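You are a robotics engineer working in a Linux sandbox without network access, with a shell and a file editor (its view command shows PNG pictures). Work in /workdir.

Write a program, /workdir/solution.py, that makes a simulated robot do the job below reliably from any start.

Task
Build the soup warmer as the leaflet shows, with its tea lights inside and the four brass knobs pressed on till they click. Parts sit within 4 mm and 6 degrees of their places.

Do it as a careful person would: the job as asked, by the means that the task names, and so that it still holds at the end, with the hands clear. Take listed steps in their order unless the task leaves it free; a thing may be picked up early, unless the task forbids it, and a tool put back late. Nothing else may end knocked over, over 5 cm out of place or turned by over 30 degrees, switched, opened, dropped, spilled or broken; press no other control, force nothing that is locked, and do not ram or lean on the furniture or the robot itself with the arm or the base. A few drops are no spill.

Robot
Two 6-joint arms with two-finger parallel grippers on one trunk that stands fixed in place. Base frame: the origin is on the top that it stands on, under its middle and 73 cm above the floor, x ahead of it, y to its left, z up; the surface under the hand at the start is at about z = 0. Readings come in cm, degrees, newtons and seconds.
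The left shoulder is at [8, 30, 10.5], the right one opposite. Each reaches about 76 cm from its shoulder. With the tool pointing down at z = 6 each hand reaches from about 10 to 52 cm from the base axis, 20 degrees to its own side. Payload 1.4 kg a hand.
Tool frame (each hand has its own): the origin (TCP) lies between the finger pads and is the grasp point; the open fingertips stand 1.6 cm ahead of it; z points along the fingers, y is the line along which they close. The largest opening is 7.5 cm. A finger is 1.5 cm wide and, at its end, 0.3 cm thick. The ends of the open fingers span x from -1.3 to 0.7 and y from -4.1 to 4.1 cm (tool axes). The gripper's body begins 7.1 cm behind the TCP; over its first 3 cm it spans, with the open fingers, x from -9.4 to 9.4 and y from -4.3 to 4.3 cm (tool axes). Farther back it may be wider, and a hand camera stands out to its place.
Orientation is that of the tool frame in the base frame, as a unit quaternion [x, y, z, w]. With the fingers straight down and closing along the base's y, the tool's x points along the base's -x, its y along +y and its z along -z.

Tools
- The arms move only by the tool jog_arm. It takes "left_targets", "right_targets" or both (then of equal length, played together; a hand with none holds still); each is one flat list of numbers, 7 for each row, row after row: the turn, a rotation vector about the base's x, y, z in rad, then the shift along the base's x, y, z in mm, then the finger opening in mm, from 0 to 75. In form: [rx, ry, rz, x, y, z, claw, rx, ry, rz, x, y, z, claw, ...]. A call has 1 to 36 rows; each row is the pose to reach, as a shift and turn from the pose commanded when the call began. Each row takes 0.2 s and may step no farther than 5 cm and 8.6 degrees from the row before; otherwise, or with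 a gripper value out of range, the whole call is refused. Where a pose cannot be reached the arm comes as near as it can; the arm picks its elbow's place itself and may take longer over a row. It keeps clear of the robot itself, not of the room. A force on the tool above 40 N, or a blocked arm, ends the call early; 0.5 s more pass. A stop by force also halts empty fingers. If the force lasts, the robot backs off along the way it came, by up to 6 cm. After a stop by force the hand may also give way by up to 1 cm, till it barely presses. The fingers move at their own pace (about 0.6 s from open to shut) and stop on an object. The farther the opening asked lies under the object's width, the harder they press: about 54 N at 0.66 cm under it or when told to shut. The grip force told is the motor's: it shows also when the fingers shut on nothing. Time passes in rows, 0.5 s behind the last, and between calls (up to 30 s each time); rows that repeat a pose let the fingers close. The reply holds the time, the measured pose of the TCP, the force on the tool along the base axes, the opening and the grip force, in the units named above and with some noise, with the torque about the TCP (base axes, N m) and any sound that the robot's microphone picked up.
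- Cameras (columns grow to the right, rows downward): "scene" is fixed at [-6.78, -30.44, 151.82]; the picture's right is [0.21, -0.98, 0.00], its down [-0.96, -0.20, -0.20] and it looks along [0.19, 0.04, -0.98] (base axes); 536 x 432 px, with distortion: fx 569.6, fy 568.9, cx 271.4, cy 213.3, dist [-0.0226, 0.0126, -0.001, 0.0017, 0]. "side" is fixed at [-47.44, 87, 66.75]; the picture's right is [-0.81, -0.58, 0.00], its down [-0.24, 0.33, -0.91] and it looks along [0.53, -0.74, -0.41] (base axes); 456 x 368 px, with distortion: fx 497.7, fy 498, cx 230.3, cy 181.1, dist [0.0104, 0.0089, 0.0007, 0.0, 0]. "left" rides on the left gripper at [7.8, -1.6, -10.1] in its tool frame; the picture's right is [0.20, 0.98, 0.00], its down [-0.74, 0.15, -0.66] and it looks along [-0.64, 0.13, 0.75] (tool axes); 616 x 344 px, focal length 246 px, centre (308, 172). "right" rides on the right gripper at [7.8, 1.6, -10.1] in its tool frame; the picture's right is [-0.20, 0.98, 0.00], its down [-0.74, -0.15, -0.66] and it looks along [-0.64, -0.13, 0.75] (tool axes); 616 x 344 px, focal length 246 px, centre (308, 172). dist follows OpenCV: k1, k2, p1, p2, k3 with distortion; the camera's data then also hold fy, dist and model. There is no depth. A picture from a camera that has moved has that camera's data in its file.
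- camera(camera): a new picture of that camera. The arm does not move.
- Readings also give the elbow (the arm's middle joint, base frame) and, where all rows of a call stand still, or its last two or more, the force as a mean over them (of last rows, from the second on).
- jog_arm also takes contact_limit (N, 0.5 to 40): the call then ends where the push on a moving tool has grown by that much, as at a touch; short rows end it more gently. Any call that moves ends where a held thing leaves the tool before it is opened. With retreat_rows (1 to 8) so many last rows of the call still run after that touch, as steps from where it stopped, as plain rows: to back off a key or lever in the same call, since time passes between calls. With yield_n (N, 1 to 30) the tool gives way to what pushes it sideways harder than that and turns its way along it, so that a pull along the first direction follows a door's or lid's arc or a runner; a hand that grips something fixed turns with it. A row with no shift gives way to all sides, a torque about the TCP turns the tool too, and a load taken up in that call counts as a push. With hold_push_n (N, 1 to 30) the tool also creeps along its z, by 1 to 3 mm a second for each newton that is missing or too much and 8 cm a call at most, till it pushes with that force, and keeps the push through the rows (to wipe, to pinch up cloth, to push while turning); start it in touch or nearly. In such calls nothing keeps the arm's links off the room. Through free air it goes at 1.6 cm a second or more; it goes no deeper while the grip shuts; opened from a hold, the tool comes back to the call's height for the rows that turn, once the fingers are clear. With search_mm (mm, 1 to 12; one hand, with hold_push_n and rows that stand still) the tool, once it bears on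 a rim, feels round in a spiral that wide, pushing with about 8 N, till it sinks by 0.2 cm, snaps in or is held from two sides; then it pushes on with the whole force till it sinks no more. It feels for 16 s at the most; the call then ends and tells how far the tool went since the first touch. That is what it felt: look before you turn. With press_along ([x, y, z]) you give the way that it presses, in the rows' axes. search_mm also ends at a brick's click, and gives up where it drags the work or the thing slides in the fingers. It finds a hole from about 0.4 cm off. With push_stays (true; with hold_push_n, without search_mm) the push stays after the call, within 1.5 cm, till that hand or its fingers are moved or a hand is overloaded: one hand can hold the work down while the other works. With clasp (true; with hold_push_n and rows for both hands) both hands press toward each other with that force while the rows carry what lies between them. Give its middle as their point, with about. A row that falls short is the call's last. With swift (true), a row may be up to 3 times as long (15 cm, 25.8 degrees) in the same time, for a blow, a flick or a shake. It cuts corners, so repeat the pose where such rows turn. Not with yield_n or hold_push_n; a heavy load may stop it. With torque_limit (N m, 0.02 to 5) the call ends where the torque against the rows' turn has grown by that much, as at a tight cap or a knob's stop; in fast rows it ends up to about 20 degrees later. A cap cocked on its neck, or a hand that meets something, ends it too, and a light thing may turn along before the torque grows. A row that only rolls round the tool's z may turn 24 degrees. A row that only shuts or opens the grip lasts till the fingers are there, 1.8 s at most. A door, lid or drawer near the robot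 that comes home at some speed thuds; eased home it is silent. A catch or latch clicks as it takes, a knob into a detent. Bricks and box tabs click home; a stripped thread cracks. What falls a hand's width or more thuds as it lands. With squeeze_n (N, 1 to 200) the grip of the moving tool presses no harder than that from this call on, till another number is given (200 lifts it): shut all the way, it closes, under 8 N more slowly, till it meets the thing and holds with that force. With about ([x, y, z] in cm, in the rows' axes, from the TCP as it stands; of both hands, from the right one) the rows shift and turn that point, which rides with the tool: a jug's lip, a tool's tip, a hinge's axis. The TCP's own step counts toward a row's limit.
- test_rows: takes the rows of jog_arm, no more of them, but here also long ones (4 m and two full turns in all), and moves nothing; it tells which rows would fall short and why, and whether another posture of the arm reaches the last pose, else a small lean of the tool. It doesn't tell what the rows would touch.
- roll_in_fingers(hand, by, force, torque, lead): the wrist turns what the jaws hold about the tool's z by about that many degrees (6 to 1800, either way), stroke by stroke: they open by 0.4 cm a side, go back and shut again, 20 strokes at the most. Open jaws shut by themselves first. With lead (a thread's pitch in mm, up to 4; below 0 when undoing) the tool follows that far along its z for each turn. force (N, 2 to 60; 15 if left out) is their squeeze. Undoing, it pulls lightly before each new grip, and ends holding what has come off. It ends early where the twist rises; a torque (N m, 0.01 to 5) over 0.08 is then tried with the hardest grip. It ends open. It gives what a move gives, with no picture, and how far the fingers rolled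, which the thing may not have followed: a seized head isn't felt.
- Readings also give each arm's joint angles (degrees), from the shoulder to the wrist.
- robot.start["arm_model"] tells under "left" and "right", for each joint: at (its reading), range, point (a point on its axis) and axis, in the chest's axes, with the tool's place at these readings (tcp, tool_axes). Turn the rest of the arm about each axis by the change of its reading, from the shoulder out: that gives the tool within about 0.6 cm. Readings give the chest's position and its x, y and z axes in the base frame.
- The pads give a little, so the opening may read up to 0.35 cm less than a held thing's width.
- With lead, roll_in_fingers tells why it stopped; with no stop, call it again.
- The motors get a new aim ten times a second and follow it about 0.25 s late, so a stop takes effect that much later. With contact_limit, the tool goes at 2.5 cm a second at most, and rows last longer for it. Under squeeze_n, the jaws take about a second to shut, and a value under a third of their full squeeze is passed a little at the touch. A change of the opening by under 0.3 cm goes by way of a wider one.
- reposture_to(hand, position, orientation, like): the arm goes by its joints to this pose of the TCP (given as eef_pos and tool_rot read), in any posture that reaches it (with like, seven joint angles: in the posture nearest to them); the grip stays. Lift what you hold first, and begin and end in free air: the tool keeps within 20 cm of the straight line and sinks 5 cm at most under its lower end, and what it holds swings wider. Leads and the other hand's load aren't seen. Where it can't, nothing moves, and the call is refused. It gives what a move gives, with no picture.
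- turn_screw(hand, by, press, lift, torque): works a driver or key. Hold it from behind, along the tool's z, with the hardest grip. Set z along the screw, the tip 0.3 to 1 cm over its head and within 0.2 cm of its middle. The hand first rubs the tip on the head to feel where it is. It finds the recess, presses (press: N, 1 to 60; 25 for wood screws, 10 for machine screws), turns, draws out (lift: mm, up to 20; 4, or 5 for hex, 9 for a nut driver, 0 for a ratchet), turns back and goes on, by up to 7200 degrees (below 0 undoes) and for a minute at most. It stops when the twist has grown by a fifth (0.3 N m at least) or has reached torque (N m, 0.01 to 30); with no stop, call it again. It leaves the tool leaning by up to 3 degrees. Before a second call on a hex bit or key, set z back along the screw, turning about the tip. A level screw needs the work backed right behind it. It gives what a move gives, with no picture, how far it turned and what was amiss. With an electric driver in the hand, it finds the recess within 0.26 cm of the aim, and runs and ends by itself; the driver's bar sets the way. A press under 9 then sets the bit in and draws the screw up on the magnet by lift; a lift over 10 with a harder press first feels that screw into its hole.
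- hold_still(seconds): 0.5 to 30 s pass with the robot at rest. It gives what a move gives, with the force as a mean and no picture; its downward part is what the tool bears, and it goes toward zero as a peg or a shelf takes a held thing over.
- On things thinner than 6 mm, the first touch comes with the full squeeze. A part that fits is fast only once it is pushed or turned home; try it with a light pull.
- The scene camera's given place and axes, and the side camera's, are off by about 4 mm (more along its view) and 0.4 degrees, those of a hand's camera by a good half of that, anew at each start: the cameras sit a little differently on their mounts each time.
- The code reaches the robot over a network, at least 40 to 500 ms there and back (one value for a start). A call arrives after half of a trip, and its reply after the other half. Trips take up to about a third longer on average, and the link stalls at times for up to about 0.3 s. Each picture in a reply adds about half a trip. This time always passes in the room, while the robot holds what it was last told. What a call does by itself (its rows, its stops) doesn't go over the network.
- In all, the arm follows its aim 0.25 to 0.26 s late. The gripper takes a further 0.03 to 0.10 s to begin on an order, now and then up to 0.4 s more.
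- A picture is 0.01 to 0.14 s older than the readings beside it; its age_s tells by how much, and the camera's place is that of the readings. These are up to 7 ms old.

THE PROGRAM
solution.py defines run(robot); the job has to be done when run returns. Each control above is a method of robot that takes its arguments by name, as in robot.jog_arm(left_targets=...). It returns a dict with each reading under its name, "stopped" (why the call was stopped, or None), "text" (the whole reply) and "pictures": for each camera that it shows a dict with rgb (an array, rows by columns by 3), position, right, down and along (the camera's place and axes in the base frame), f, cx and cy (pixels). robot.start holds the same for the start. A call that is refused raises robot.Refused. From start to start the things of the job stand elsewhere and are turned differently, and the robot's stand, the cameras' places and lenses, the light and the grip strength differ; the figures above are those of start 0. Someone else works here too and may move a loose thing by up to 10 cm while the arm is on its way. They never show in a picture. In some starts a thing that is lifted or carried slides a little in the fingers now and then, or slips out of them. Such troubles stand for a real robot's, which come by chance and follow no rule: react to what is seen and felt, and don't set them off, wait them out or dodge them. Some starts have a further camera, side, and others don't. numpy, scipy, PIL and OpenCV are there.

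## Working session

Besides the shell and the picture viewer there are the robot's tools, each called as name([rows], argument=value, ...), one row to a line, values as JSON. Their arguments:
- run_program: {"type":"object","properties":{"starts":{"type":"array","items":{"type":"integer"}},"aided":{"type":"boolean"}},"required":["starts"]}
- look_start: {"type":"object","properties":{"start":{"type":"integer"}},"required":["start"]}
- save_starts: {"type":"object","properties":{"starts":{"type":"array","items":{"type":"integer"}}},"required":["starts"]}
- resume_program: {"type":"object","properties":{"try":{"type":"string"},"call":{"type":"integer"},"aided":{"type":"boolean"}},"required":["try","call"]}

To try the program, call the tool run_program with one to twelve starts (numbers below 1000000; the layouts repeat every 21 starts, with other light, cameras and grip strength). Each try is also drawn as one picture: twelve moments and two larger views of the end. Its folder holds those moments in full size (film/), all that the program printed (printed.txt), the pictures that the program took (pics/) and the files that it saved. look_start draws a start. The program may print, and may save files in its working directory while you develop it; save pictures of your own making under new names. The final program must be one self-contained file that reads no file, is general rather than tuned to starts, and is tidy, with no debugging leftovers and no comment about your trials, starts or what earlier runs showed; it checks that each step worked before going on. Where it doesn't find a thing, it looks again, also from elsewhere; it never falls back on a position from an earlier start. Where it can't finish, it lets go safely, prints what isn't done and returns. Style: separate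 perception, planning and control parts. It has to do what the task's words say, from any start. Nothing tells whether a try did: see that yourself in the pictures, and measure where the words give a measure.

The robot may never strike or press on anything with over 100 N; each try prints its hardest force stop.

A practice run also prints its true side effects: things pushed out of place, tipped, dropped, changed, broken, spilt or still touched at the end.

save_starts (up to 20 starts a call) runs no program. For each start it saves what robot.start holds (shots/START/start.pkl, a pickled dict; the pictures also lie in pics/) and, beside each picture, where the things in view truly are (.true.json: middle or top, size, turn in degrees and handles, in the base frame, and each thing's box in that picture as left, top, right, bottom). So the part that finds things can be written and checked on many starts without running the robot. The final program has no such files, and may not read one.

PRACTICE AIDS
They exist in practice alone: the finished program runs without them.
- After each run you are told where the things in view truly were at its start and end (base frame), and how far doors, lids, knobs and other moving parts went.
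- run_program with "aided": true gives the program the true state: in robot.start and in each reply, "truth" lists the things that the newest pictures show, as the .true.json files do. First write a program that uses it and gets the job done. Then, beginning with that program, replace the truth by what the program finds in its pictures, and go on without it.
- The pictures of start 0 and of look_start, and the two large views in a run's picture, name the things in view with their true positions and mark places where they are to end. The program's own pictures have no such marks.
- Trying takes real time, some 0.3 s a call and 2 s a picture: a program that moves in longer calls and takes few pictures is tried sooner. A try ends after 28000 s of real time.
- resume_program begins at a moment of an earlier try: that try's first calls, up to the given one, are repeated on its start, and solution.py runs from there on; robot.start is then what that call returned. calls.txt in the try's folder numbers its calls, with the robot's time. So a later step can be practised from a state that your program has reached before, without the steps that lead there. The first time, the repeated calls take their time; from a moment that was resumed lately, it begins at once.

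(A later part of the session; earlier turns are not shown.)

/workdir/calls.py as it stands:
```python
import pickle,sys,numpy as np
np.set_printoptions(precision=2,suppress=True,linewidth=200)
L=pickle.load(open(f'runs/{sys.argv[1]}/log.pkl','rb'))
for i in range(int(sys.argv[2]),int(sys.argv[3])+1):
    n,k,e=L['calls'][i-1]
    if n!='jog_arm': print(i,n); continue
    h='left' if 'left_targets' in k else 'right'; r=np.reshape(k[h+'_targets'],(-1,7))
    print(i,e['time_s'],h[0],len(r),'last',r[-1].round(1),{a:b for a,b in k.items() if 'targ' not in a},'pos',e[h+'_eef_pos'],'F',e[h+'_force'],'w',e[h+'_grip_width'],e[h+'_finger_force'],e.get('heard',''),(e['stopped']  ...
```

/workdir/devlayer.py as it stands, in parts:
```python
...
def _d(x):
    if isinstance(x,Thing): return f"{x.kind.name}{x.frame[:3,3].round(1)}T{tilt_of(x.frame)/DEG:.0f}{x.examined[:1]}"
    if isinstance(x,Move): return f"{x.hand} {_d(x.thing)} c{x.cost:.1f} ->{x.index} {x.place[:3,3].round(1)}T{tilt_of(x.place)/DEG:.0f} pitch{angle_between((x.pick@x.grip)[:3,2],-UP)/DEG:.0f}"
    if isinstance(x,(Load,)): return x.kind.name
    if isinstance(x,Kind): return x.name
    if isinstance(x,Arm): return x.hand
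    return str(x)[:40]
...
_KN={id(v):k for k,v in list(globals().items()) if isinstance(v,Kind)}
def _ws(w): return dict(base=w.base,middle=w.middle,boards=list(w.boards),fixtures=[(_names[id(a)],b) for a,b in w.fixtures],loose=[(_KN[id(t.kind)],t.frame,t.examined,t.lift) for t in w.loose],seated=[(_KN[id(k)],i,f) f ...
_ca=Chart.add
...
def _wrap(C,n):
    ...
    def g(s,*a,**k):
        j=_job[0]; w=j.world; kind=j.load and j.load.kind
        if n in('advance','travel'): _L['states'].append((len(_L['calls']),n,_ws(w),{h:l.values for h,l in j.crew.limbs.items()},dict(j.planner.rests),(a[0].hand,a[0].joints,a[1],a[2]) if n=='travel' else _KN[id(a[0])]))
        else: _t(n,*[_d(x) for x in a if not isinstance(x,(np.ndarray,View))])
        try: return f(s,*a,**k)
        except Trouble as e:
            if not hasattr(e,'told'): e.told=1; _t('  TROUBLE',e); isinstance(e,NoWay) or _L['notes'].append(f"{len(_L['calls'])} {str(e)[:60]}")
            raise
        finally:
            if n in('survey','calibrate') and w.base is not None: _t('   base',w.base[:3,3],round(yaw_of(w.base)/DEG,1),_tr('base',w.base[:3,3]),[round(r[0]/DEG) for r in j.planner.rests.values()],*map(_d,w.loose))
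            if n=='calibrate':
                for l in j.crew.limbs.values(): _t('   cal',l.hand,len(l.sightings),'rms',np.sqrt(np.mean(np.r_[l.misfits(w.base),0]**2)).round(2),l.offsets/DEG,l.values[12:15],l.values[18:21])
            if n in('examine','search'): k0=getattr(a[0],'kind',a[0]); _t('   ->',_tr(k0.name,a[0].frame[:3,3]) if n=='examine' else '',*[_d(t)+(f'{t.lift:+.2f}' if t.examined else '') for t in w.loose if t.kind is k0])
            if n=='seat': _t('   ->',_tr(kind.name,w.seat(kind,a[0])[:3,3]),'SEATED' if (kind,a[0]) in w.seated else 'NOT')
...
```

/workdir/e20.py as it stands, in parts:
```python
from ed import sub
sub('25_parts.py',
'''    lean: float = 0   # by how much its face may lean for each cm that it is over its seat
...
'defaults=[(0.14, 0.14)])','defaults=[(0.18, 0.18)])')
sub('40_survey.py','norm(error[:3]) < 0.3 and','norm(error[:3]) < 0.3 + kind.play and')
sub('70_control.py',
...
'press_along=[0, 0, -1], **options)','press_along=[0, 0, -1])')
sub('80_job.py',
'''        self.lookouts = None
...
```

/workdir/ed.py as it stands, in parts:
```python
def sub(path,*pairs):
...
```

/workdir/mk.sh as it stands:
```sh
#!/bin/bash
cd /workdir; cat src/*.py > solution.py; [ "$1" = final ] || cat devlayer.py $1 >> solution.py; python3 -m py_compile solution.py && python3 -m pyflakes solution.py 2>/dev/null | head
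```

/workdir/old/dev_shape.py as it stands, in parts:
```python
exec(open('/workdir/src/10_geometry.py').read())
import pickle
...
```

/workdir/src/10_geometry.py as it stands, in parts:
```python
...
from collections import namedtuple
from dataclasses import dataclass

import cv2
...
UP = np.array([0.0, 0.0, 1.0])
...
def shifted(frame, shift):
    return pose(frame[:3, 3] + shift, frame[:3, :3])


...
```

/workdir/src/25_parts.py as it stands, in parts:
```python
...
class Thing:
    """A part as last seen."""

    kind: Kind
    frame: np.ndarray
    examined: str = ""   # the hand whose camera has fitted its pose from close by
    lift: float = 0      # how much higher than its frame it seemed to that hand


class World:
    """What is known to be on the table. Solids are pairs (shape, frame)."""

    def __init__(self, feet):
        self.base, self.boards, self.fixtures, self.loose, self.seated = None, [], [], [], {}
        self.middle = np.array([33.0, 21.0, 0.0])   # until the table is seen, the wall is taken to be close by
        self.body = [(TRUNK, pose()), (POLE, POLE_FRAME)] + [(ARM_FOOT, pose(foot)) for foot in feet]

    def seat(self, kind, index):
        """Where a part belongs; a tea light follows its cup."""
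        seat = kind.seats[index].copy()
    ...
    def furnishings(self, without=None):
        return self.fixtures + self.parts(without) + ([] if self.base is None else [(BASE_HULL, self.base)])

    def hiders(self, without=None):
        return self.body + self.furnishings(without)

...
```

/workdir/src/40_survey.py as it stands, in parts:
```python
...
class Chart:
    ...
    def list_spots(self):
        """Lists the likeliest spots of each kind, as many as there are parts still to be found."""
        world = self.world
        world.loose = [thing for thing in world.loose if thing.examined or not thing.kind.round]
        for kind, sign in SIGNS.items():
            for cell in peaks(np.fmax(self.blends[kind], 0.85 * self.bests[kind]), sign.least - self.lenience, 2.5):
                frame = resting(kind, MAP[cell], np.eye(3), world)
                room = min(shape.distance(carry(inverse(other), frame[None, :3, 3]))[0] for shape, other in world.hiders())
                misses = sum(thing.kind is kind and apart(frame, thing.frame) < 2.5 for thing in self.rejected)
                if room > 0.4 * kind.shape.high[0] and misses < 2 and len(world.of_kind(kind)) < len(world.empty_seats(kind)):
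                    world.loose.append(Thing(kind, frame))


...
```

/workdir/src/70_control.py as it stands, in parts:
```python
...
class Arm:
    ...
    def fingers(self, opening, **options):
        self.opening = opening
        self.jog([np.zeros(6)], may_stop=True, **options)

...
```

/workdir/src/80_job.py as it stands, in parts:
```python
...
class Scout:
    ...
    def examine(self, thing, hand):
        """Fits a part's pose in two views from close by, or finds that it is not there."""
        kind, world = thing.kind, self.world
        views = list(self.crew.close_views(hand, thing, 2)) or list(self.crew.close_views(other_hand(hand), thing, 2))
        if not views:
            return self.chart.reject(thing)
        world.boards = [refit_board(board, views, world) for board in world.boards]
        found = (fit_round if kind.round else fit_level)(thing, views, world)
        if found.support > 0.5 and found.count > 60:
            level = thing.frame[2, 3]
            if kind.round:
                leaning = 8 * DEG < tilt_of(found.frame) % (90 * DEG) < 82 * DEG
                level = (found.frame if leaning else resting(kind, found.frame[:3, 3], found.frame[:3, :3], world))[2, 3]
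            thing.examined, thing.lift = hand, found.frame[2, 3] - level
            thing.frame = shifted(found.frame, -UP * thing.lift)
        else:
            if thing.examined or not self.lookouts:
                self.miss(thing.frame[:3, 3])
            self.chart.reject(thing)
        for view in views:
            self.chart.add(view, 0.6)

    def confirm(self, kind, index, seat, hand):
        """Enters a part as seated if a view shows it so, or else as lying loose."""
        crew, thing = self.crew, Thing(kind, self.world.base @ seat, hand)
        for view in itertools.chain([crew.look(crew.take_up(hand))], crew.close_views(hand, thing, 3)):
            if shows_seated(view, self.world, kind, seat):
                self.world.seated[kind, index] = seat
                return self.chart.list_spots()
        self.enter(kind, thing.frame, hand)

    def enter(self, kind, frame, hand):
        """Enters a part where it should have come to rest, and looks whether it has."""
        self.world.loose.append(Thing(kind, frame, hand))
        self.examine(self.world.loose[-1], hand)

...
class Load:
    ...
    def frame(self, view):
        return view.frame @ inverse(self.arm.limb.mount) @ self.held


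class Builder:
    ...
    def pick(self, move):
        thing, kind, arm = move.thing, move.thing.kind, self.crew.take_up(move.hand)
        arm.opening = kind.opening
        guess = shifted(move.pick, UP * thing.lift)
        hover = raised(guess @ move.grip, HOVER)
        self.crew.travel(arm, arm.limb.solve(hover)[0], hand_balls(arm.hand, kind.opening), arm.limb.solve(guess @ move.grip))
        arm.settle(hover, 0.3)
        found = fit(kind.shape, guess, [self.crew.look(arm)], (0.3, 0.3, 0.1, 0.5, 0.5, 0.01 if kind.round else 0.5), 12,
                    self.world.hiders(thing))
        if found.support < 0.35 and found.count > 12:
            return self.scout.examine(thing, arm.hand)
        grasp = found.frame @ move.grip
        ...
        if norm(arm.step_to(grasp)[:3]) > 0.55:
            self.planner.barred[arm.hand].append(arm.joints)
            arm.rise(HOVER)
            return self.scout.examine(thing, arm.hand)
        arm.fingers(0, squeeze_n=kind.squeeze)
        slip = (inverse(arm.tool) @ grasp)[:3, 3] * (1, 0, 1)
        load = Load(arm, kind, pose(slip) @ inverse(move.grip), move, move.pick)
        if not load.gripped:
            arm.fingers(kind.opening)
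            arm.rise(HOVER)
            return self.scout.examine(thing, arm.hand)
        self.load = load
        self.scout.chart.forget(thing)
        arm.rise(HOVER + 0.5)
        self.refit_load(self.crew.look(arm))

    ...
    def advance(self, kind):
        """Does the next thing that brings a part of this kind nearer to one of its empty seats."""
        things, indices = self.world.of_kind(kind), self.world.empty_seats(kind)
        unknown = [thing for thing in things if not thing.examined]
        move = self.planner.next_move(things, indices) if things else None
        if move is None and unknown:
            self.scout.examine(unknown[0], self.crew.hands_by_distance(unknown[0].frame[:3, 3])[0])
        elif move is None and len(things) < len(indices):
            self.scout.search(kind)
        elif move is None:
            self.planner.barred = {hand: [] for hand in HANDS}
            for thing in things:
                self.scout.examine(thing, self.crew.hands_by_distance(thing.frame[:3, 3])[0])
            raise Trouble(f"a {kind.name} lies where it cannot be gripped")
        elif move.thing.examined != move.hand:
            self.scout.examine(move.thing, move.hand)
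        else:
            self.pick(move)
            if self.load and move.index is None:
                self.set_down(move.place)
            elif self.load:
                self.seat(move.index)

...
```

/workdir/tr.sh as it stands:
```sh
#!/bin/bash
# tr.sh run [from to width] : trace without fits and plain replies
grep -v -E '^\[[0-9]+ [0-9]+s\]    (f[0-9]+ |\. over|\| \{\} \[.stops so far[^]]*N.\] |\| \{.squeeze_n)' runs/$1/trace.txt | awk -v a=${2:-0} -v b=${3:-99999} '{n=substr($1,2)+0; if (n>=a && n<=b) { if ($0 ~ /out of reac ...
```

```bash
cd /workdir; python3 - <<'E'
from ed import sub
sub('10_geometry.py','from dataclasses import dataclass\n','from dataclasses import dataclass, field\n')
sub('25_parts.py',('    """A part as last seen."""','\n\nclass World'),'''    """A part as last seen. For each hand that has examined it, lifts says how much higher it seemed to that hand."""

    kind: Kind
    frame: np.ndarray
    lifts: dict = field(default_factory=dict)

    @property
    def examined(self):
        return bool(self.lifts)
''')
sub('80_job.py','''            thing.examined, thing.lift = hand, found.frame[2, 3] - level
            thing.frame = shifted(found.frame, -UP * thing.lift)''','''            thing.lifts[hand] = found.frame[2, 3] - level
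            thing.frame = shifted(found.frame, -UP * thing.lifts[hand])''',
'Thing(kind, self.world.base @ seat, hand)','Thing(kind, self.world.base @ seat)',
'Thing(kind, frame, hand))','Thing(kind, frame, {hand: 0}))',
'''        arm.opening = kind.opening
        guess = shifted(move.pick, UP * thing.lift)''','''        arm.fingers(kind.opening)
        guess = shifted(move.pick, UP * thing.lifts[arm.hand])''',
'elif move.thing.examined != move.hand:','elif move.hand not in move.thing.lifts:')
sub('40_survey.py','for shape, other in world.hiders())\n                misses','for shape, other in world.furnishings())\n                misses')
sub('devlayer.py','{x.examined[:1]}"','{\'\'.join(h[0] for h in x.lifts)}"','t.frame,t.examined,t.lift)','t.frame,dict(t.lifts),0)',"(f'{t.lift:+.2f}' if t.examined else '')","''.join(f'{v:+.2f}' for v in t.lifts.values())")
E
grep -n "examined\|\.lift\b" devworld.py t_where.py t_plan.py dev.py | head; ./tr.sh 026_start40 495 700 170 | head -70
```

```text
[495] . in [6.5 -2.1 77.5 -0.5 -2.2 -0. ] 7.0 7.95 [0. 0.]
[508] . wriggle 0.78
[510] . in [-1.6 -0.1 76.8 -0.4 -1. 0.3] 7.0 7.77 [-0.14 0.1 ]
[528] . wriggle 0.84
[530] . in [6.5 -1.6 77.5 -0.2 -2.1 0.2] 7.0 7.93 [0.09 0.06]
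[547] . wriggle 0.83
[549] . in [-1.7 -2.8 76.8 -0.2 -1.7 -0.3] 7.0 7.83 [-0.02 0.1 ]
[564] . wriggle 0.81
[566] . in [6.2 -0.8 77.7 -0.6 -2.1 -0.1] 7.0 7.95 [0.19 0.1 ]
[577] . wriggle 0.83
[579] . in [-1.7 -0.8 77. -0.2 -1.1 -0. ] 7.0 7.8 [0.02 0.09]
[592] . wriggle 0.8
[594] . in [6.2 -1.3 77.3 -0.5 -2.5 -0.3] 7.0 7.95 [0.26 0.09]
[608] . wriggle 0.82
[610] . in [6.5 -1.3 77.6 -0.5 -2.2 -0. ] 7.0 7.95 [0.06 0.1 ]
[624] . wriggle 0.73
[626] . in [7.3 -2.5 77.4 -0.5 -2. -0.1] 7.0 7.92 [0.06 0.1 ]
[629] TROUBLE a short tile does not go into its seat
[629] -> truth [39.4, 10.3, 13.0] y-17.0 T0 NOT
[629] recover
[630] set_down
[640] examine short tile[31.7 -23.6 3.8]T0l left
[647] -> truth [32.0, -22.9, 3.7] y-92.0 T0 short tile[31.7 -23.6 3.8]T0l+0.14
[647] pick left short tile[31.7 -23.6 3.8]T0l c12.4 ->1 [38.7 10.2 4.6]T0 pitch55
[657] seat 1
[680] . wriggle 0.65
[682] . in [-2.4 0.4 75.5 0.4 -0.8 -0.2] 7.0 7.61 [0. 0.]
[695] . wriggle 0.82
[697] . in [7.1 -3.7 77.1 -0.6 -1.7 0.3] 7.0 7.86 [0.22 -0.02]
```

```bash
cd /workdir; ./tr.sh 026_start40 425 495 170 | head -20;  ./tr.sh 026_start40 698 760 170 | head -20; awk '{n=substr($1,2)+0; if (n>=496 && n<=531) print}' runs/026_start40/trace.txt | sed -E 's/ +/ /g' | cut -c1-150 | grep -v "BASE" | head -50; cat t_tl.py
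```

```text
[432] seat 0
[445] . in [-0.4 -0.7 69.4 -0.3 0.3 0.1] 7.0 6.97 [0. 0.]
[449] . in [0.5 -0.5 53.3 0.4 -0.1 -0.3] 5.3 5.34 [0. 0.]
[452] . in [1.2 0.1 39.9 0.2 -0.3 -0.3] 3.8 4.01 [0. 0.]
[454] . in [1.4 -0.1 -0.1 -0.1 0.1 -0.2] -0.15 -0.0 [0. 0.]
[456] confirm short tile 0 right
[460] -> truth [33.0, -8.3, 4.6] y-16.0 T0 SEATED
[460] examine short tile[31.6 -23.7 3.7]T0 left
[469] -> truth [32.0, -22.8, 3.7] y-92.0 T0 short tile[31.7 -23.6 3.7]T0l+0.22
[469] pick left short tile[31.7 -23.6 3.7]T0l c6.1 ->1 [38.5 10.1 4.6]T0 pitch45
[481] seat 1
[493] . wriggle 0.8
[495] . in [6.5 -2.1 77.5 -0.5 -2.2 -0. ] 7.0 7.95 [0. 0.]
[705] . wriggle 0.61
[707] . in [-2.6 -1.2 75.6 -0.1 -0.8 0.3] 7.0 7.63 [-0.02 0.1 ]
[719] . wriggle 0.83
[721] . in [7.9 -1.6 77.3 -0.4 -2.2 -0. ] 7.0 7.92 [0.22 0.1 ]
[734] . wriggle 0.58
[736] . in [-2.9 1.7 61.3 0.2 1. -0. ] 7.0 6.22 [0.02 0.1 ]
[748] . wriggle 0.59
[750] . in [-2.4 -0.5 46.6 -0.1 0.6 -0.4] 5.3 4.71 [0.02 0.1 ]
[752] . in [-2.5 -0.7 36.2 -0. 0.7 -0.2] 3.8 3.68 [0.02 0.1 ]
[754] . in [-0. -0.6 -0.4 -0. 0. -0.3] -0.15 -0.04 [0.02 0.1 ]
[756] confirm short tile 1 left
[499 720s] f423 SHORT_TILE sup 0.40 n128 d1.0 at [39.22 9.81 13.25] T1 moved [-0.1 0. 0. 0. 0. 0. ]
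[499 720s] f424 SHORT_TILE sup 0.39 n128 d1.4 at [39.2 9.81 13.26] T1 moved [-0.3 0.1 0.1 0. 0.1 0.1]
[499 720s] f425 SHORT_TILE sup 0.38 n130 d2.0 at [39.31 9.79 13.18] T0 moved [-1.1 0.5 1.5 2.3 6.7 -0.1]
[499 720s] f426 SHORT_TILE sup 0.38 n129 d1.4 at [39.21 9.82 13.24] T1 moved [ 1.2 -0.3 -2.7 -2.3 -7.2 0.1]
[499 720s] f427 SHORT_TILE sup 0.38 n131 d2.2 at [39.33 9.79 13.19] T1 moved [-3.5 1.3 -2.9 5.3 15.7 -0.1]
[499 720s] f428 SHORT_TILE sup 0.36 n130 d2.1 at [39.25 9.8 13.26] T0 moved [-1.9 0.6 -4.3 2.6 7.7 -0.1]
[499 720s] f429 SHORT_TILE sup 0.40 n127 d1.4 at [39.19 9.81 13.3 ] T0 moved [-0.4 0.1 -6.6 -0.1 -0.3 0. ]
[499 720s] f430 SHORT_TILE sup 0.16 n124 d2.5 at [39.06 9.82 13.58] T15 moved [-0.1 -0.3 -6.6 1.2 5. -0. ]
[499 720s] f431 SHORT_TILE sup 0.14 n116 d2.3 at [39.25 9.77 14.21] T20 moved [ 3.1 -1.2 -3.3 0.2 1. 0. ]
[499 720s] f432 SHORT_TILE sup 0.22 n142 d1.7 at [39.49 9.79 12.67] T8 moved [-1.9 1.3 5.9 3.6 8.6 -0.2]
[499 720s] f433 SHORT_TILE sup 0.27 n141 d3.3 at [39.44 9.79 12.95] T2 moved [-0. 0.4 6.5 2.5 6. -0.1]
[499 720s] f434 SHORT_TILE sup 0.38 n131 d2.1 at [39.37 9.8 13.09] T0 moved [ 1.3 -0.1 5.4 0. -0.4 -0.1]
[499 720s] f435 SHORT_TILE sup 0.40 n131 d1.3 at [39.23 9.82 13.2 ] T1 moved [ 1.7 -0.4 3.7 -2.5 -7.9 0.1]
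[499 720s] f436 SHORT_TILE sup 0.39 n131 d1.4 at [39.25 9.82 13.19] T1 moved [ 3. -0.8 0.4 -5.2 -16.2 0.1]
[499 720s] f437 SHORT_TILE sup 0.18 n149 d2.0 at [39.7 9.78 12.29] T11 moved [ 0.2 1. 9.1 2.9 5.5 -0.3]
[499 720s] f438 SHORT_TILE sup 0.23 n150 d1.8 at [39.97 9.73 12.16] T8 moved [ 5.3 -0.1 5.6 1.7 0.2 -0.6]
[499 720s] f439 SHORT_TILE sup 0.37 n134 d2.4 at [39.4 9.79 13.06] T0 moved [ 1.7 -0.2 12. 0.1 -0.2 -0.1]
[499 720s] f440 SHORT_TILE sup 0.36 n132 d2.2 at [39.39 9.79 13.05] T1 moved [ 3.2 -0.7 9.1 -2.5 -8.3 -0.2]
[499 720s] f441 SHORT_TILE sup 0.35 n132 d2.3 at [39.38 9.8 13.06] T1 moved [ 4.3 -1. 6.1 -5.2 -16.3 -0.1]
[499 720s] f442 SHORT_TILE sup 0.13 n156 d3.1 at [39.88 9.75 11.97] T15 moved [ 1.9 0.8 12.8 2.1 2.3 -0.2]
[499 720s] f443 SHORT_TILE sup 0.20 n152 d2.0 at [40.01 9.74 11.96] T9 moved [ 5.7 -0.1 10.6 1.3 -0.9 -0.6]
[499 720s] f444 SHORT_TILE sup 0.26 n148 d3.5 at [39.7 9.77 12.66] T2 moved [ 4.6 -0.5 15. 0. -2.5 -0.4]
[499 720s] f445 SHORT_TILE sup 0.22 n151 d1.8 at [39.97 9.77 12. ] T5 moved [ 9. -1. 5.6 -2.8 -13.7 -0.4]
[499 720s] f446 SHORT_TILE sup 0.32 n135 d2.5 at [39.45 9.8 12.94] T1 moved [ 5. -1. 11.9 -5. -16.3 -0.1]
[503 724s] f449 SHORT_TILE sup 0.44 n129 d1.0 at [38.63 10.33 12.88] T0 moved [-0. 0. -0.1 0. 0.2 0.1]
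[503 724s] f450 SHORT_TILE sup 0.42 n129 d1.3 at [38.64 10.33 12.87] T0 moved [ 0.1 0. -0.2 0.1 0.3 0.1]
[503 724s] f451 SHORT_TILE sup 0.40 n130 d2.0 at [38.69 10.32 12.84] T0 moved [-1.3 0.5 1.9 2.4 7.4 -0. ]
[503 724s] f452 SHORT_TILE sup 0.43 n129 d1.3 at [38.65 10.33 12.85] T1 moved [ 1.8 -0.5 -2.9 -2.3 -7.1 0.1]
[503 724s] f453 SHORT_TILE sup 0.33 n133 d2.7 at [38.67 10.32 12.7 ] T3 moved [-4.2 1.3 -4.2 5.1 14.1 0.1]
[503 724s] f454 SHORT_TILE sup 0.45 n129 d1.3 at [38.63 10.33 12.89] T0 moved [-2.1 0.7 -4.4 2.7 8.5 0. ]
[503 724s] f455 SHORT_TILE sup 0.44 n128 d1.3 at [38.62 10.33 12.89] T0 moved [-0. 0. -7. 0. 0.1 0.1]
[503 724s] f456 SHORT_TILE sup 0.21 n124 d2.3 at [38.33 10.38 13.4 ] T8 moved [-1.3 0. -4.7 -0.7 -1. 0.2]
[503 724s] f457 SHORT_TILE sup 0.14 n117 d2.4 at [38.55 10.33 13.75] T20 moved [ 2.1 -0.9 -4.3 0.5 2.2 -0. ]
[503 724s] f458 SHORT_TILE sup 0.20 n153 d3.6 at [38.87 10.3 12.15] T10 moved [-2.1 1.1 4.3 2.9 7.5 -0. ]
[503 724s] f459 SHORT_TILE sup 0.25 n142 d1.6 at [38.94 10.3 12.17] T6 moved [ 1. 0.3 2.4 1.7 2.5 -0.2]
[503 724s] f460 SHORT_TILE sup 0.42 n131 d2.0 at [38.71 10.32 12.8 ] T0 moved [ 0.8 -0.1 6.2 0. 0. -0. ]
[503 724s] f461 SHORT_TILE sup 0.43 n131 d1.3 at [38.67 10.33 12.83] T1 moved [ 2.1 -0.5 3.6 -2.6 -8. 0. ]
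[503 724s] f462 SHORT_TILE sup 0.43 n132 d1.3 at [38.68 10.33 12.82] T1 moved [ 3.5 -0.9 0.3 -5.2 -16.3 0.1]
[503 724s] f463 SHORT_TILE sup 0.19 n156 d3.8 at [39.03 10.29 11.8 ] T12 moved [-0.6 1. 7.9 2.7 6. -0.1]
[503 724s] f464 SHORT_TILE sup 0.24 n144 d1.8 at [39.05 10.29 11.88] T8 moved [ 2.1 0.3 6.5 1.2 0.3 -0.2]
[503 724s] f465 SHORT_TILE sup 0.27 n136 d3.5 at [38.85 10.32 12.34] T3 moved [ 2.2 -0.2 8.5 -0.2 -2.9 -0. ]
[503 724s] f466 SHORT_TILE sup 0.24 n146 d1.9 at [39.14 10.3 11.81] T5 moved [ 6.7 -0.8 0.4 -3. -13.6 -0.2]
[503 724s] f467 SHORT_TILE sup 0.41 n132 d2.0 at [38.7 10.33 12.79] T1 moved [ 3.6 -0.9 7.1 -5.2 -16.1 0.1]
[503 724s] f468 SHORT_TILE sup 0.20 n153 d2.0 at [39.2 10.3 11.3] T16 moved [ 1.2 1.1 9.8 1.6 1.5 -0.4]
[503 724s] f469 SHORT_TILE sup 0.17 n155 d2.4 at [39.24 10.31 11.01] T10 moved [ 4. 0.5 4.8 1.4 -1.7 0.5]
[503 724s] f470 SHORT_TILE sup 0.23 n144 d1.8 at [39.21 10.29 11.78] T5 moved [ 5.8 -0.4 9.9 -0.3 -5. -0.2]
[503 724s] f471 SHORT_TILE sup 0.25 n143 d3.6 at [38.85 10.37 11.88] T2 moved [ 3.8 -0.2 8. -2.6 -11. 0.5]
[503 724s] f472 SHORT_TILE sup 0.41 n132 d1.3 at [38.72 10.33 12.76] T1 moved [ 3.8 -0.9 13.7 -5. -15.8 0.1]
[503 724s] . over [-0.1 1.7 1.3 0.1 0.1 0.1]
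[508 731s] . wriggle 0.78
exec(open('show.py').read().split("if __name__")[0])
def trows(run,kind,name):
    L=load(run); out=[]
    for i,f in enumerate(L['fits']):
        if f['shape']!='BASE' or not f['hiders'] or f['hiders'][-1][0]!=kind or L['fits'][i-1]['shape']!=kind or L['fits'][i-1]['axes'] is None or L['fits'][i-1]['n']!=f['n']: continue
        T=L['calls'][f['n']-1][2].get('truth',[]); b=[t for t in T if t['name']=='warmer base']; k=[t for t in T if name in t['name']]
        if not b or not k: continue
        B=f['F'][0]; K=f['hiders'][-1][1]; Bt=pose(b[0]['centre'][:2]+[0],yaw=b[0]['yaw']*DEG); Bt=min(Bt@GRATES.spins,key=lambda F:norm(gap(B,F)[3:]))
        S=inverse(B)@K; seen=S[:3,3]; true=min((carry(inverse(Bt),np.array(t['centre'])) for t in k),key=lambda p:norm(p-seen))
        eye=carry(inverse(B),f['views'][0][1][:3,3]); u=unit(S[:3,0]*(1,1,0)); u=u*np.sign(u@(seen-eye)); R=np.array([u,np.cross(UP,u),UP])
        sup=max(L['fits'][j]['F'][1] for j in range(i-4,i) if L['fits'][j]['shape']==kind)
        out.append((f['n'],f['views'][0][0][1],i,seen,true,R,sup,f['F'][1],f['F'][2],np.degrees(np.arcsin(-f['views'][0][1][2,2]))))
    return L,out
if sys.argv[0].endswith('t_tl.py'):
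 for run in sys.argv[1:]:
  for kind,name in (('LONG_TILE','long'),('SHORT_TILE','short')):
    L,out=trows(run,kind,name); G=[]
    for r in out:
        if r[3][2]<10: continue
        if G and r[0]-G[-1][-1][0]<22: G[-1].append(r)
        else: G.append([r])
    for g in G:
        e=np.array([r[5]@(r[3]-r[4]) for r in g])*10; print(run,name,g[0][0],g[0][1][0],len(g),'f',g[0][2],'err',e.mean(0).round(1),'sd',e.std(0).round(1),'sup %.2f base %.2f n%d cam %d'%tuple(np.mean([r[6:] for r in g],0)))
```

```bash
cd /workdir; export OMP_NUM_THREADS=1; ./mk.sh; python3 t_tl.py 026_start40 026_start26 026_start31; grep -n "f4[7-9][0-9] BASE\|f5[0-9][0-9] BASE" runs/026_start40/trace.txt | head -5 | cut -c1-120; python3 show.py 026_start40 449 r=0 s=2
```

```text
026_start40 long 310 r 5 f 154 err [-1.  -0.5  0.5] sd [0.4 0.3 0.4] sup 0.87 base 0.93 n253 cam 39
026_start40 long 359 r 10 f 208 err [-1.2 -0.  -0.5] sd [0.5 0.3 1. ] sup 0.67 base 0.83 n226 cam 38
026_start40 short 436 r 4 f 294 err [ 0.5  0.4 -0.1] sd [0.2 0.2 0.4] sup 0.80 base 0.81 n235 cam 39
026_start40 short 485 l 28 f 371 err [-4.  -0.5  1.5] sd [0.8 0.6 0.4] sup 0.35 base 0.84 n95 cam 2
026_start40 short 662 l 19 f 1087 err [-3.5 -0.3  1.2] sd [0.9 0.3 0.7] sup 0.26 base 0.79 n61 cam -6
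026_start26 long 355 r 4 f 171 err [-0.1  0.8 -0.4] sd [0.4 0.3 0.4] sup 0.67 base 0.95 n163 cam 44
026_start26 long 401 r 4 f 217 err [-1.5  0.2  0.7] sd [0.3 0.5 0.2] sup 0.64 base 0.83 n306 cam 39
026_start26 short 449 r 4 f 269 err [-0.5  0.5 -0. ] sd [0.2 0.2 0.3] sup 0.60 base 0.79 n370 cam 39
026_start26 short 498 r 31 f 325 err [11.1  0.8  2.3] sd [0.4 0.3 0.8] sup 0.68 base 0.73 n280 cam 43
026_start26 short 658 r 4 f 680 err [-1.2 -0.2  0.7] sd [0.1 0.4 0.2] sup 0.64 base 0.75 n364 cam 39
026_start31 long 291 l 10 f 140 err [ 1.4  0.5 -3.5] sd [0.7 0.3 0.4] sup 0.75 base 0.95 n195 cam 27
026_start31 long 459 r 1 f 265 err [-1.5  1.   1.2] sd [0. 0. 0.] sup 0.79 base 0.85 n364 cam 24
026_start31 long 492 r 5 f 280 err [-1.4  0.2  0.6] sd [0.2 0.4 0.2] sup 0.83 base 0.77 n369 cam 24
026_start31 short 555 l 4 f 342 err [ 0.2 -0.1  0.5] sd [0.5 0.2 0.4] sup 0.65 base 0.79 n343 cam 33
026_start31 short 605 l 4 f 396 err [-0.7  0.2  0.5] sd [0.5 0.3 0.3] sup 0.55 base 0.85 n217 cam 19
594:[503 724s]    f473 BASE sup 0.86 n107 d0.7 at [35.79  0.72 -0.13] T0 moved [ 0.3  0.1 -1.3 -0.1  0.1 -0. ]
621:[510 735s]    f498 BASE sup 0.84 n116 d0.6 at [35.81  0.7  -0.18] T0 moved [ 0.2 -0.1 -1.8 -0.   0.  -0.1]
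622:[510 735s]    f499 BASE sup 0.85 n116 d0.6 at [35.82  0.7  -0.18] T0 moved [ 0.3 -0.2 -1.8 -0.1  0.  -0.1]
648:[514 739s]    f524 BASE sup 0.87 n102 d0.8 at [35.68  0.56 -0.14] T0 moved [-1.3 -1.3 -1.4 -0.1  0.   0.1]
673:[519 744s]    f549 BASE sup 0.84 n109 d0.7 at [35.79  0.64 -0.12] T0 moved [ 1.   0.8 -1.2 -0.1  0.  -0. ]
```

View /workdir/v/a.png

```text
read_image /workdir/v/a.png failed: ret.returncode=1, ret.stderr=b'convert: the picture is 4928x688 pixels; each side may be at most 4096\n'
```

```bash
cd /workdir; export OMP_NUM_THREADS=1; python3 show.py 026_start40 449 r=0 s=2 c=1
```

```text
(no output)
```

View /workdir/v/a.png

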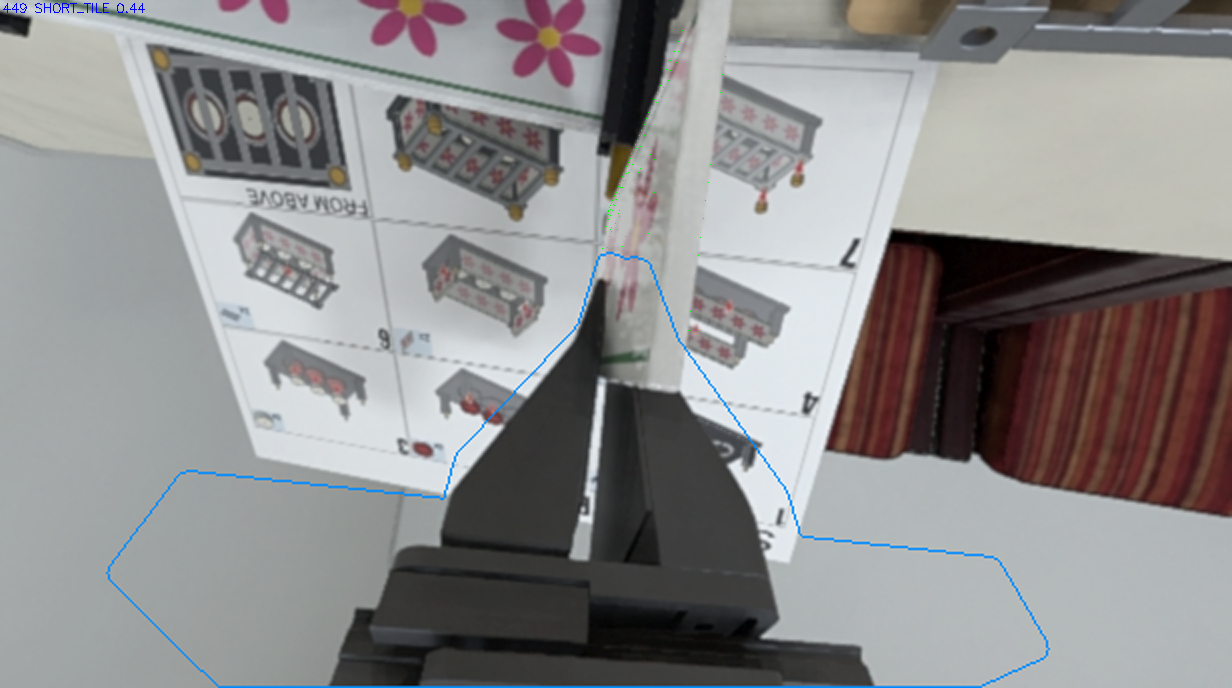

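```bash
cd /workdir; ./tr.sh 026_start35 100 300 130 | grep -v wriggle | head -34; echo; ./tr.sh 026_start29 280 480 130 | grep -v wriggle| head -30
```

```text
[107] seat 2
[122] . in [0.7 1.1 0.9 0.2 -0. -0.1] -0.15 0.09 [0. 0.]
[124] confirm cup 2 left
[125] -> truth [36.2, 28.8, 2.7] y-92.0 T0 SEATED
[125] examine cup[27.9 64.3 1.8]T0 left
[133] -> truth [27.3, 64.8, 1.7] y-84.0 T24 cup[28.2 64.7 1.5]T23l+0.00
[133] pick left cup[28.2 64.7 1.5]T23l c2.8 ->0 [36.6 22.4 2.6]T0 pitch5
[144] seat 0
[158] . in [0.8 0.8 2.9 -0.2 -0.8 -0. ] -0.15 0.29 [0. 0.]
[170] . in [2.7 0.2 3. -0.2 -0.9 -0.1] -0.15 0.3 [0.24 -0.04]
[179] . in [0.8 -0.1 3. 0. -1. -0.2] -0.15 0.3 [-0.02 -0.11]
[190] . in [8.3 2.8 4.2 -0.2 -1.6 -0.2] -0.15 0.42 [0.35 0.07]
[201] . in [0.1 -0.7 3.1 0. -1. -0. ] -0.15 0.31 [-0.22 -0.14]
[211] . in [2.4 0.6 3. -0.2 -0.4 -0.1] -0.15 0.3 [0.3 0.04]
[224] . in [1.5 1.3 3. 0.3 1.6 -0.4] -0.15 0.3 [-0.13 0.03]
[240] . in [2.3 1.2 3.1 0.2 -1.2 -0.4] -0.15 0.31 [-0.26 -0.01]
[251] . in [2.7 1.1 2.8 0.7 -1.1 -0. ] -0.15 0.28 [-0.26 -0.02]
[254] TROUBLE a cup does not go into its seat
[254] -> truth [36.2, 22.9, 5.0] y178.0 T1 NOT
[254] recover
[255] set_down
[265] examine cup[12. 9. 1.]T0l left
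[273] -> truth [11.2, 9.2, 0.9] y135.0 T0 cup[12. 9.1 0.9]T0l+0.05
[273] pick left cup[12. 9.1 0.9]T0l c2.0 ->0 [36.8 22.6 2.6]T0 pitch0
[283] seat 0
[294] . in [-0. 1.5 0.1 0.6 0.2 0.1] -0.15 0.01 [0. 0.]
[296] confirm cup 0 left
[297] -> truth [36.2, 22.9, 2.7] y149.0 T0 SEATED
[297] examine tl[8.1 48.7 0.8]T0 left

[281] seat 1
[304] . in [-0.1 -1. 13.6 0.2 -0.6 -0.1] 0.65 1.36 [0. 0.]
[316] . in [-0.7 0.4 13.8 0.1 -1.1 0. ] 0.65 1.38 [-0.15 0.09]
[335] . in [-3.1 -1.5 13.7 0.2 -0.8 0.5] 0.65 1.37 [-0.32 -0.02]
[353] . in [1.1 2. 13.7 0.2 -0.7 0.1] 0.65 1.37 [0.16 0.11]
[373] . in [-2.2 -1.6 13.6 0. -1. -0. ] 0.65 1.36 [-0.22 -0. ]
[391] . in [1.2 0.4 12.8 0.1 -0.6 0. ] 0.65 1.28 [0.16 0.08]
[404] . in [-1.1 0.3 13.2 0.2 -0.7 -0.1] 0.65 1.32 [-0.22 0.1 ]
[414] . in [1.4 -1.3 12.7 0.1 -0.7 0.1] 0.65 1.27 [0.18 -0.05]
[436] . in [-2.2 1.5 13.5 0.2 -1.1 -0.1] 0.65 1.35 [-0.3 0.12]
[439] TROUBLE a tl does not go into its seat
[439] -> truth [34.3, -11.0, 6.4] y120.0 T2 NOT
[439] recover
[440] set_down
[449] examine tl[15. -6. 0.9]T0l left
[456] -> truth [14.9, -5.7, 0.9] y103.0 T0 tl[14.9 -5.9 0.8]T0l+0.11
[456] examine tl[14.9 -5.9 0.8]T0l right
[466] -> truth [14.9, -5.7, 0.9] y103.0 T0 tl[14.7 -6.1 0.8]T0r+0.04
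[466] pick right tl[14.7 -6.1 0.8]T0r c2.2 ->1 [34.4 -11.6 2.9]T0 pitch5
[476] seat 1
```

```bash
cd /workdir; ./tr.sh 026_start31 280 500 150 | head -60
```

```text
[286] seat 0
[302] . in [-0.7 0.2 68.5 -0. -0.2 0. ] 7.0 6.88 [0. 0.]
[310] . wriggle 0.66
[312] . in [0.6 2.5 60.3 1. -1. -0.1] 5.3 6.2 [0. 0.]
[330] . in [-0.5 -0.7 70. -0.1 -0.2 -0.1] 7.0 7.04 [-0.07 -0.1 ]
[342] . in [0.9 -0.7 53.1 0.1 -0.2 -0.2] 5.3 5.35 [-0.07 -0.1 ]
[345] . in [2.1 0.3 37.1 -0.5 -0.7 -0.4] 3.8 3.83 [-0.07 -0.1 ]
[347] . in [2.7 0.4 0.8 -0.1 -0.9 -0.2] -0.15 0.22 [-0.07 -0.1 ]
[349] confirm long tile 0 left
[353] -> truth [38.5, 20.0, 4.6] y-90.0 T0 SEATED
[353] examine long tile[41.7 -12.4 3.7]T0 right
[361] -> truth [41.2, -12.6, 3.7] y-93.0 T0 long tile[41.8 -12.4 3.7]T0r-0.12
[361] pick right long tile[41.8 -12.4 3.7]T0r c3.3 ->1 [28.1 20.2 4.6]T0 pitch25
[362] ? (row 12: joint 6 at its end (1 is at the shoulder); short by 0.7 cm an
[372] seat 1
[372] TROUBLE a long tile cannot be seated as it is held
[372] -> truth [38.5, 20.0, 4.6] y-90.0 T0 NOT
[372] recover
[373] set_down
[383] examine long tile[41.8 -12.4 3.8]T0r right
[389] -> truth [41.1, -12.7, 3.7] y-94.0 T0 long tile[41.8 -12.5 3.8]T0r-0.21
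[389] pick right long tile[41.8 -12.5 3.8]T0r c3.3 ->1 [28.1 20.2 4.6]T0 pitch25
[401] seat 1
[401] TROUBLE a long tile cannot be seated as it is held
[401] -> truth [38.5, 20.0, 4.6] y-90.0 T0 NOT
[401] recover
[402] set_down
[412] examine long tile[41.8 -12.5 3.9]T0r right
[418] -> truth [41.1, -12.6, 3.7] y-94.0 T0 long tile[41.7 -12.5 3.9]T0r-0.30
[418] pick right long tile[41.7 -12.5 3.9]T0r c3.3 ->1 [28.1 20.2 4.6]T0 pitch25
[427] seat 1
[427] TROUBLE a long tile cannot be seated as it is held
[427] -> truth [38.5, 20.0, 4.6] y-90.0 T0 NOT
[427] recover
[428] set_down
[436] examine long tile[41.7 -12.5 4. ]T0r right
[442] -> truth [41.1, -12.6, 3.7] y-93.0 T0 long tile[41.7 -12.4 4. ]T0r-0.40
[442] pick right long tile[41.7 -12.4 4. ]T0r c3.3 ->1 [28.1 20.2 4.6]T0 pitch25
[454] seat 1
[459] TROUBLE a long tile cannot be seated as it is held
[459] -> truth [27.2, 20.1, 13.3] y-91.0 T7 NOT
[459] recover
[460] set_down
[469] examine long tile[41.7 -12.4 4.1]T0r right
[475] -> truth [41.1, -12.4, 3.7] y-93.0 T0 long tile[41.8 -12.3 4.1]T0r-0.50
[475] pick right long tile[41.8 -12.3 4.1]T0r c3.2 ->1 [28.1 20.3 4.6]T0 pitch25
[487] seat 1
```

```bash
cd /workdir; export OMP_NUM_THREADS=1; cat t_true.py | head -20; python3 t_true.py 026_start35 cup 138 180 | tail -22 | cut -c1-200; echo; python3 t_true.py 026_start29 light 276 355 | tail -24 | cut -c1-200
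```

```text
import pickle,sys
L=pickle.load(open(f'/workdir/runs/{sys.argv[1]}/log.pkl','rb')); last={}
# prints when things truly moved: t_true.py run name-part a b
for n in range(int(sys.argv[3]),min(int(sys.argv[4]),len(L['calls']))+1):
    if L['calls'][n-1][0]=='camera':
        T=[(t['centre'],t['yaw'],t['tilt']) for t in L['calls'][n-1][2].get('truth',[]) if sys.argv[2] in t['name']]
        new=[t for t in T if str(t) not in last]
        if new: print(n,new)
        last.update({str(t):1 for t in T})
144 [([27.3, 64.8, 5.5], -85.0, 23), ([36.2, 28.8, 2.7], -92.0, 0), ([35.9, 16.8, 2.7], -72.0, 0)]
148 [([35.7, 22.6, 5.5], 178.0, 1)]
153 [([36.0, 22.9, 3.5], 179.0, 1)]
158 [([36.1, 22.8, 3.0], 179.0, 0)]
161 [([35.9, 23.0, 4.9], 179.0, 1)]
166 [([36.1, 22.8, 3.5], 178.0, 1)]
170 [([36.3, 22.7, 3.0], 178.0, 0)]
173 [([36.2, 22.8, 4.6], 179.0, 1)]
175 [([35.9, 22.8, 3.6], 179.0, 1)]
179 [([36.1, 22.8, 3.0], 178.0, 0)]

281 [([-0.3, 11.2, 4.7], 89.0, 0), ([34.0, 0.7, 3.1], -47.0, 0), ([34.2, -5.3, 3.1], 30.0, 0)]
286 [([34.2, -10.9, 6.2], 120.0, 1)]
291 [([34.3, -11.1, 4.4], 120.0, 1)]
295 [([34.3, -11.2, 4.7], 120.0, 2)]
304 [([34.3, -11.3, 4.3], 120.0, 1)]
308 [([34.2, -11.2, 5.7], 120.0, 2)]
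313 [([34.2, -11.0, 4.4], 120.0, 2)]
319 [([34.2, -11.0, 6.1], 120.0, 2)]
324 [([34.1, -10.9, 4.6], 120.0, 2)]
335 [([34.0, -11.0, 4.4], 120.0, 2)]
338 [([34.0, -10.9, 6.0], 120.0, 3)]
343 [([34.3, -11.3, 4.3], 119.0, 3)]
353 [([34.5, -11.2, 4.4], 120.0, 2)]
```

```bash
cd /workdir; export OMP_NUM_THREADS=1; python3 calls.py 026_start35 152 159 | cut -c1-200;  python3 t_true.py 026_start29 cup 276 355 | cut -c1-200; python3 t_true.py 026_start29 light 476 500 | cut -c1-200; python3 calls.py 026_start29 286 305 | cut -c1-200; ./tr.sh 026_start29 255 282; grep -E "^\[(158) " runs/026_start35/trace.txt | cut -c1-140;  grep -E "^\[(304) " runs/026_start29/trace.txt | cut -c1-140
```

```text
152 221.5 l 1 last [-0.  -0.   0.   0.6 -0.4  2.7  0. ] {} pos [36.02, 22.82, 4.47] F [2.0, -1.3, 0.7] w 4.62 28.5  
153 camera
154 222.7 l 1 last [ 0.   0.   0.  -0.3  0.6 -0.9  0. ] {} pos [36.02, 22.84, 4.46] F [1.4, -0.6, -0.1] w 4.62 28.7  
155 223.6 l 1 last [-0.   0.   0.  -0.3  0.4 -0.8  0. ] {} pos [36.03, 22.86, 4.44] F [-1.2, 0.7, -0.6] w 4.62 28.8  
156 225.5 l 6 last [-0.   0.  -0.  -0.4  0.2 -9.6  0. ] {} pos [36.08, 22.86, 3.93] F [-0.4, 0.4, 3.0] w 4.62 28.3  
157 229.8 l 18 last [ 0.   0.  -0.  -0.9  0.2 -4.5  0. ] {} pos [36.12, 22.82, 3.9] F [-2.5, 1.1, 5.1] w 4.62 29.0  
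158 camera
159 231.7 l 4 last [ 0.   0.  -0.   0.1  0.7 21.5  0. ] {} pos [35.96, 23.05, 5.13] F [-5.1, -0.1, -3.3] w 4.62 27.8  
281 [([34.2, -5.4, 2.7], -54.0, 0), ([34.1, 0.6, 2.7], -109.0, 0), ([34.5, -11.5, 2.7], 46.0, 0)]
335 [([34.5, -11.5, 2.7], 45.0, 0)]
353 [([34.5, -11.5, 2.7], 44.0, 0)]
476 [([14.8, -6.0, 4.5], 104.0, 0), ([34.0, 0.7, 3.1], -47.0, 0), ([34.2, -5.3, 3.1], 30.0, 0)]
479 [([34.5, -11.3, 6.8], 60.0, 1)]
483 [([34.3, -11.6, 4.5], 60.0, 2)]
487 [([34.3, -11.5, 3.7], 60.0, 2)]
490 [([34.4, -11.4, 3.1], 63.0, 0)]
286 camera
287 404.6 l 1 last [  0.    0.   -0.    0.7  -3.2 -15.5   0. ] {} pos [34.18, -11.7, 6.78] F [1.2, -2.0, 2.4] w 3.68 23.4  
288 405.4 l 1 last [ 0.   0.   0.  -0.5  2.5 -0.6  0. ] {} pos [34.25, -11.55, 6.72] F [-0.9, -0.9, 1.1] w 3.68 23.3  
289 406.3 l 1 last [ 0.  -0.   0.  -1.2  1.   0.   0. ] {} pos [34.23, -11.38, 6.54] F [4.1, -8.5, 1.8] w 3.68 23.8  
290 407.1 l 1 last [-0.  -0.  -0.  -1.  -0.7  1.8  0. ] {} pos [34.02, -11.41, 6.55] F [3.0, -3.8, 0.3] w 3.68 23.1  
291 camera
292 408.2 l 1 last [ 0.   0.  -0.  -0.2 -1.   2.5  0. ] {} pos [33.92, -11.45, 6.99] F [-3.4, 5.5, -1.0] w 3.68 23.9  
293 409.1 l 1 last [ 0.  -0.   0.   0.5 -0.4 -1.1  0. ] {} pos [33.92, -11.49, 7.02] F [-1.1, 3.1, -0.5] w 3.68 23.2  
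294 409.9 l 1 last [ 0.  -0.   0.   0.8 -0.2 -2.2  0. ] {} pos [34.05, -11.53, 6.82] F [-2.7, 3.1, 0.4] w 3.68 23.3  
295 camera
296 411.0 l 1 last [-0.   0.  -0.  -0.7  0.1 -1.5  0. ] {} pos [33.94, -11.58, 6.51] F [1.3, -3.3, 1.1] w 3.68 23.8  
297 411.9 l 1 last [-0.   0.  -0.   0.3  0.4  1.   0. ] {} pos [34.06, -11.47, 6.49] F [-2.3, 2.4, -1.8] w 3.68 23.6  
298 412.7 l 1 last [-0.  -0.  -0.  -0.8 -0.5  1.8  0. ] {} pos [33.88, -11.54, 6.5] F [-2.9, 3.6, -2.7] w 3.68 22.6  
299 413.5 l 1 last [-0.  -0.   0.   1.   0.2  1.7  0. ] {} pos [33.99, -11.54, 6.81] F [-2.5, 3.7, -1.6] w 3.68 23.4  
300 414.4 l 1 last [ 0.  -0.   0.  -0.   0.1 -0.8  0. ] {} pos [34.06, -11.49, 6.86] F [2.1, -3.0, 0.6] w 3.68 23.1  
301 415.2 l 1 last [ 0.   0.   0.  -0.8 -0.3 -1.9  0. ] {} pos [33.93, -11.51, 6.68] F [-4.8, 7.5, -2.4] w 3.68 23.7  
302 417.1 l 6 last [-0.   0.   0.   0.6 -0.3 -9.6  0. ] {} pos [33.97, -11.58, 6.44] F [2.8, -3.3, 4.1] w 3.68 23.6  
303 421.3 l 18 last [ 0.   0.   0.   0.2  0.4 -7.2  0. ] {} pos [33.98, -11.6, 6.4] F [-0.9, 1.5, 2.9] w 3.68 23.9  
304 camera
305 422.4 l 1 last [ 0.   0.   0.   0.1 -0.4 10.9  0. ] {} pos [33.95, -11.56, 6.88] F [-2.8, 4.7, -1.1] w 3.68 23.4  
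[257] . in [-0.3 -1.6 7.2 -0. -0. -0.1] 0.65 0.72 [0. 0.]
[259] confirm tl 0 left
[260] -> truth [34.2, -5.3, 3.1] y30.0 T0 SEATED
[260] examine tl[-0.6 10.9 0.8]T0 left
[269] -> truth [-0.3, 11.3, 0.9] y89.0 T0 tl[-0. 10.9 0.8]T0l+0.26
[269] pick left tl[-0. 10.9 0.8]T0l c2.8 ->1 [34.3 -11.7 2.9]T0 pitch20
[281] seat 1
[158 230s]    f72 CUP sup 0.70 n129 d1.0 at [36.89 22.63  2.96] T1 moved [-0.2  0.   0.2 -0.1 -0.  -0. ]
[158 230s]    f73 CUP sup 0.71 n125 d1.6 at [36.83 22.64  2.99] T1 moved [-0.7  0.2  0.5  0.1  0.1 -0. ]
[158 230s]    f74 BASE sup 0.95 n217 d0.2 at [36.79 22.57  0.02] T0 moved [-0.1  0.1  0.2 -0.1  0.  -0. ]
[158 230s]    . in [ 0.8  0.8  2.9 -0.2 -0.8 -0. ] -0.15 0.29 [0. 0.]
[304 421s]    f153 LIGHT sup 0.78 n47 d1.2 at [ 34.26 -11.74   4.29] T0 moved [ 0.1 -0.  -0.1  0.3  0.  -0. ]
[304 421s]    f154 LIGHT sup 0.78 n47 d2.5 at [ 34.28 -11.76   4.27] T1 moved [ 0.2 -0.2 -0.3  0.2 -0.  -0. ]
[304 421s]    f155 BASE sup 0.86 n213 d0.4 at [34.22 -5.69 -0.01] T0 moved [ 0.   0.1 -0.1  0.1  0.2  0. ]
[304 421s]    . in [-0.1 -1.  13.6  0.2 -0.6 -0.1] 0.65 1.36 [0. 0.]
```

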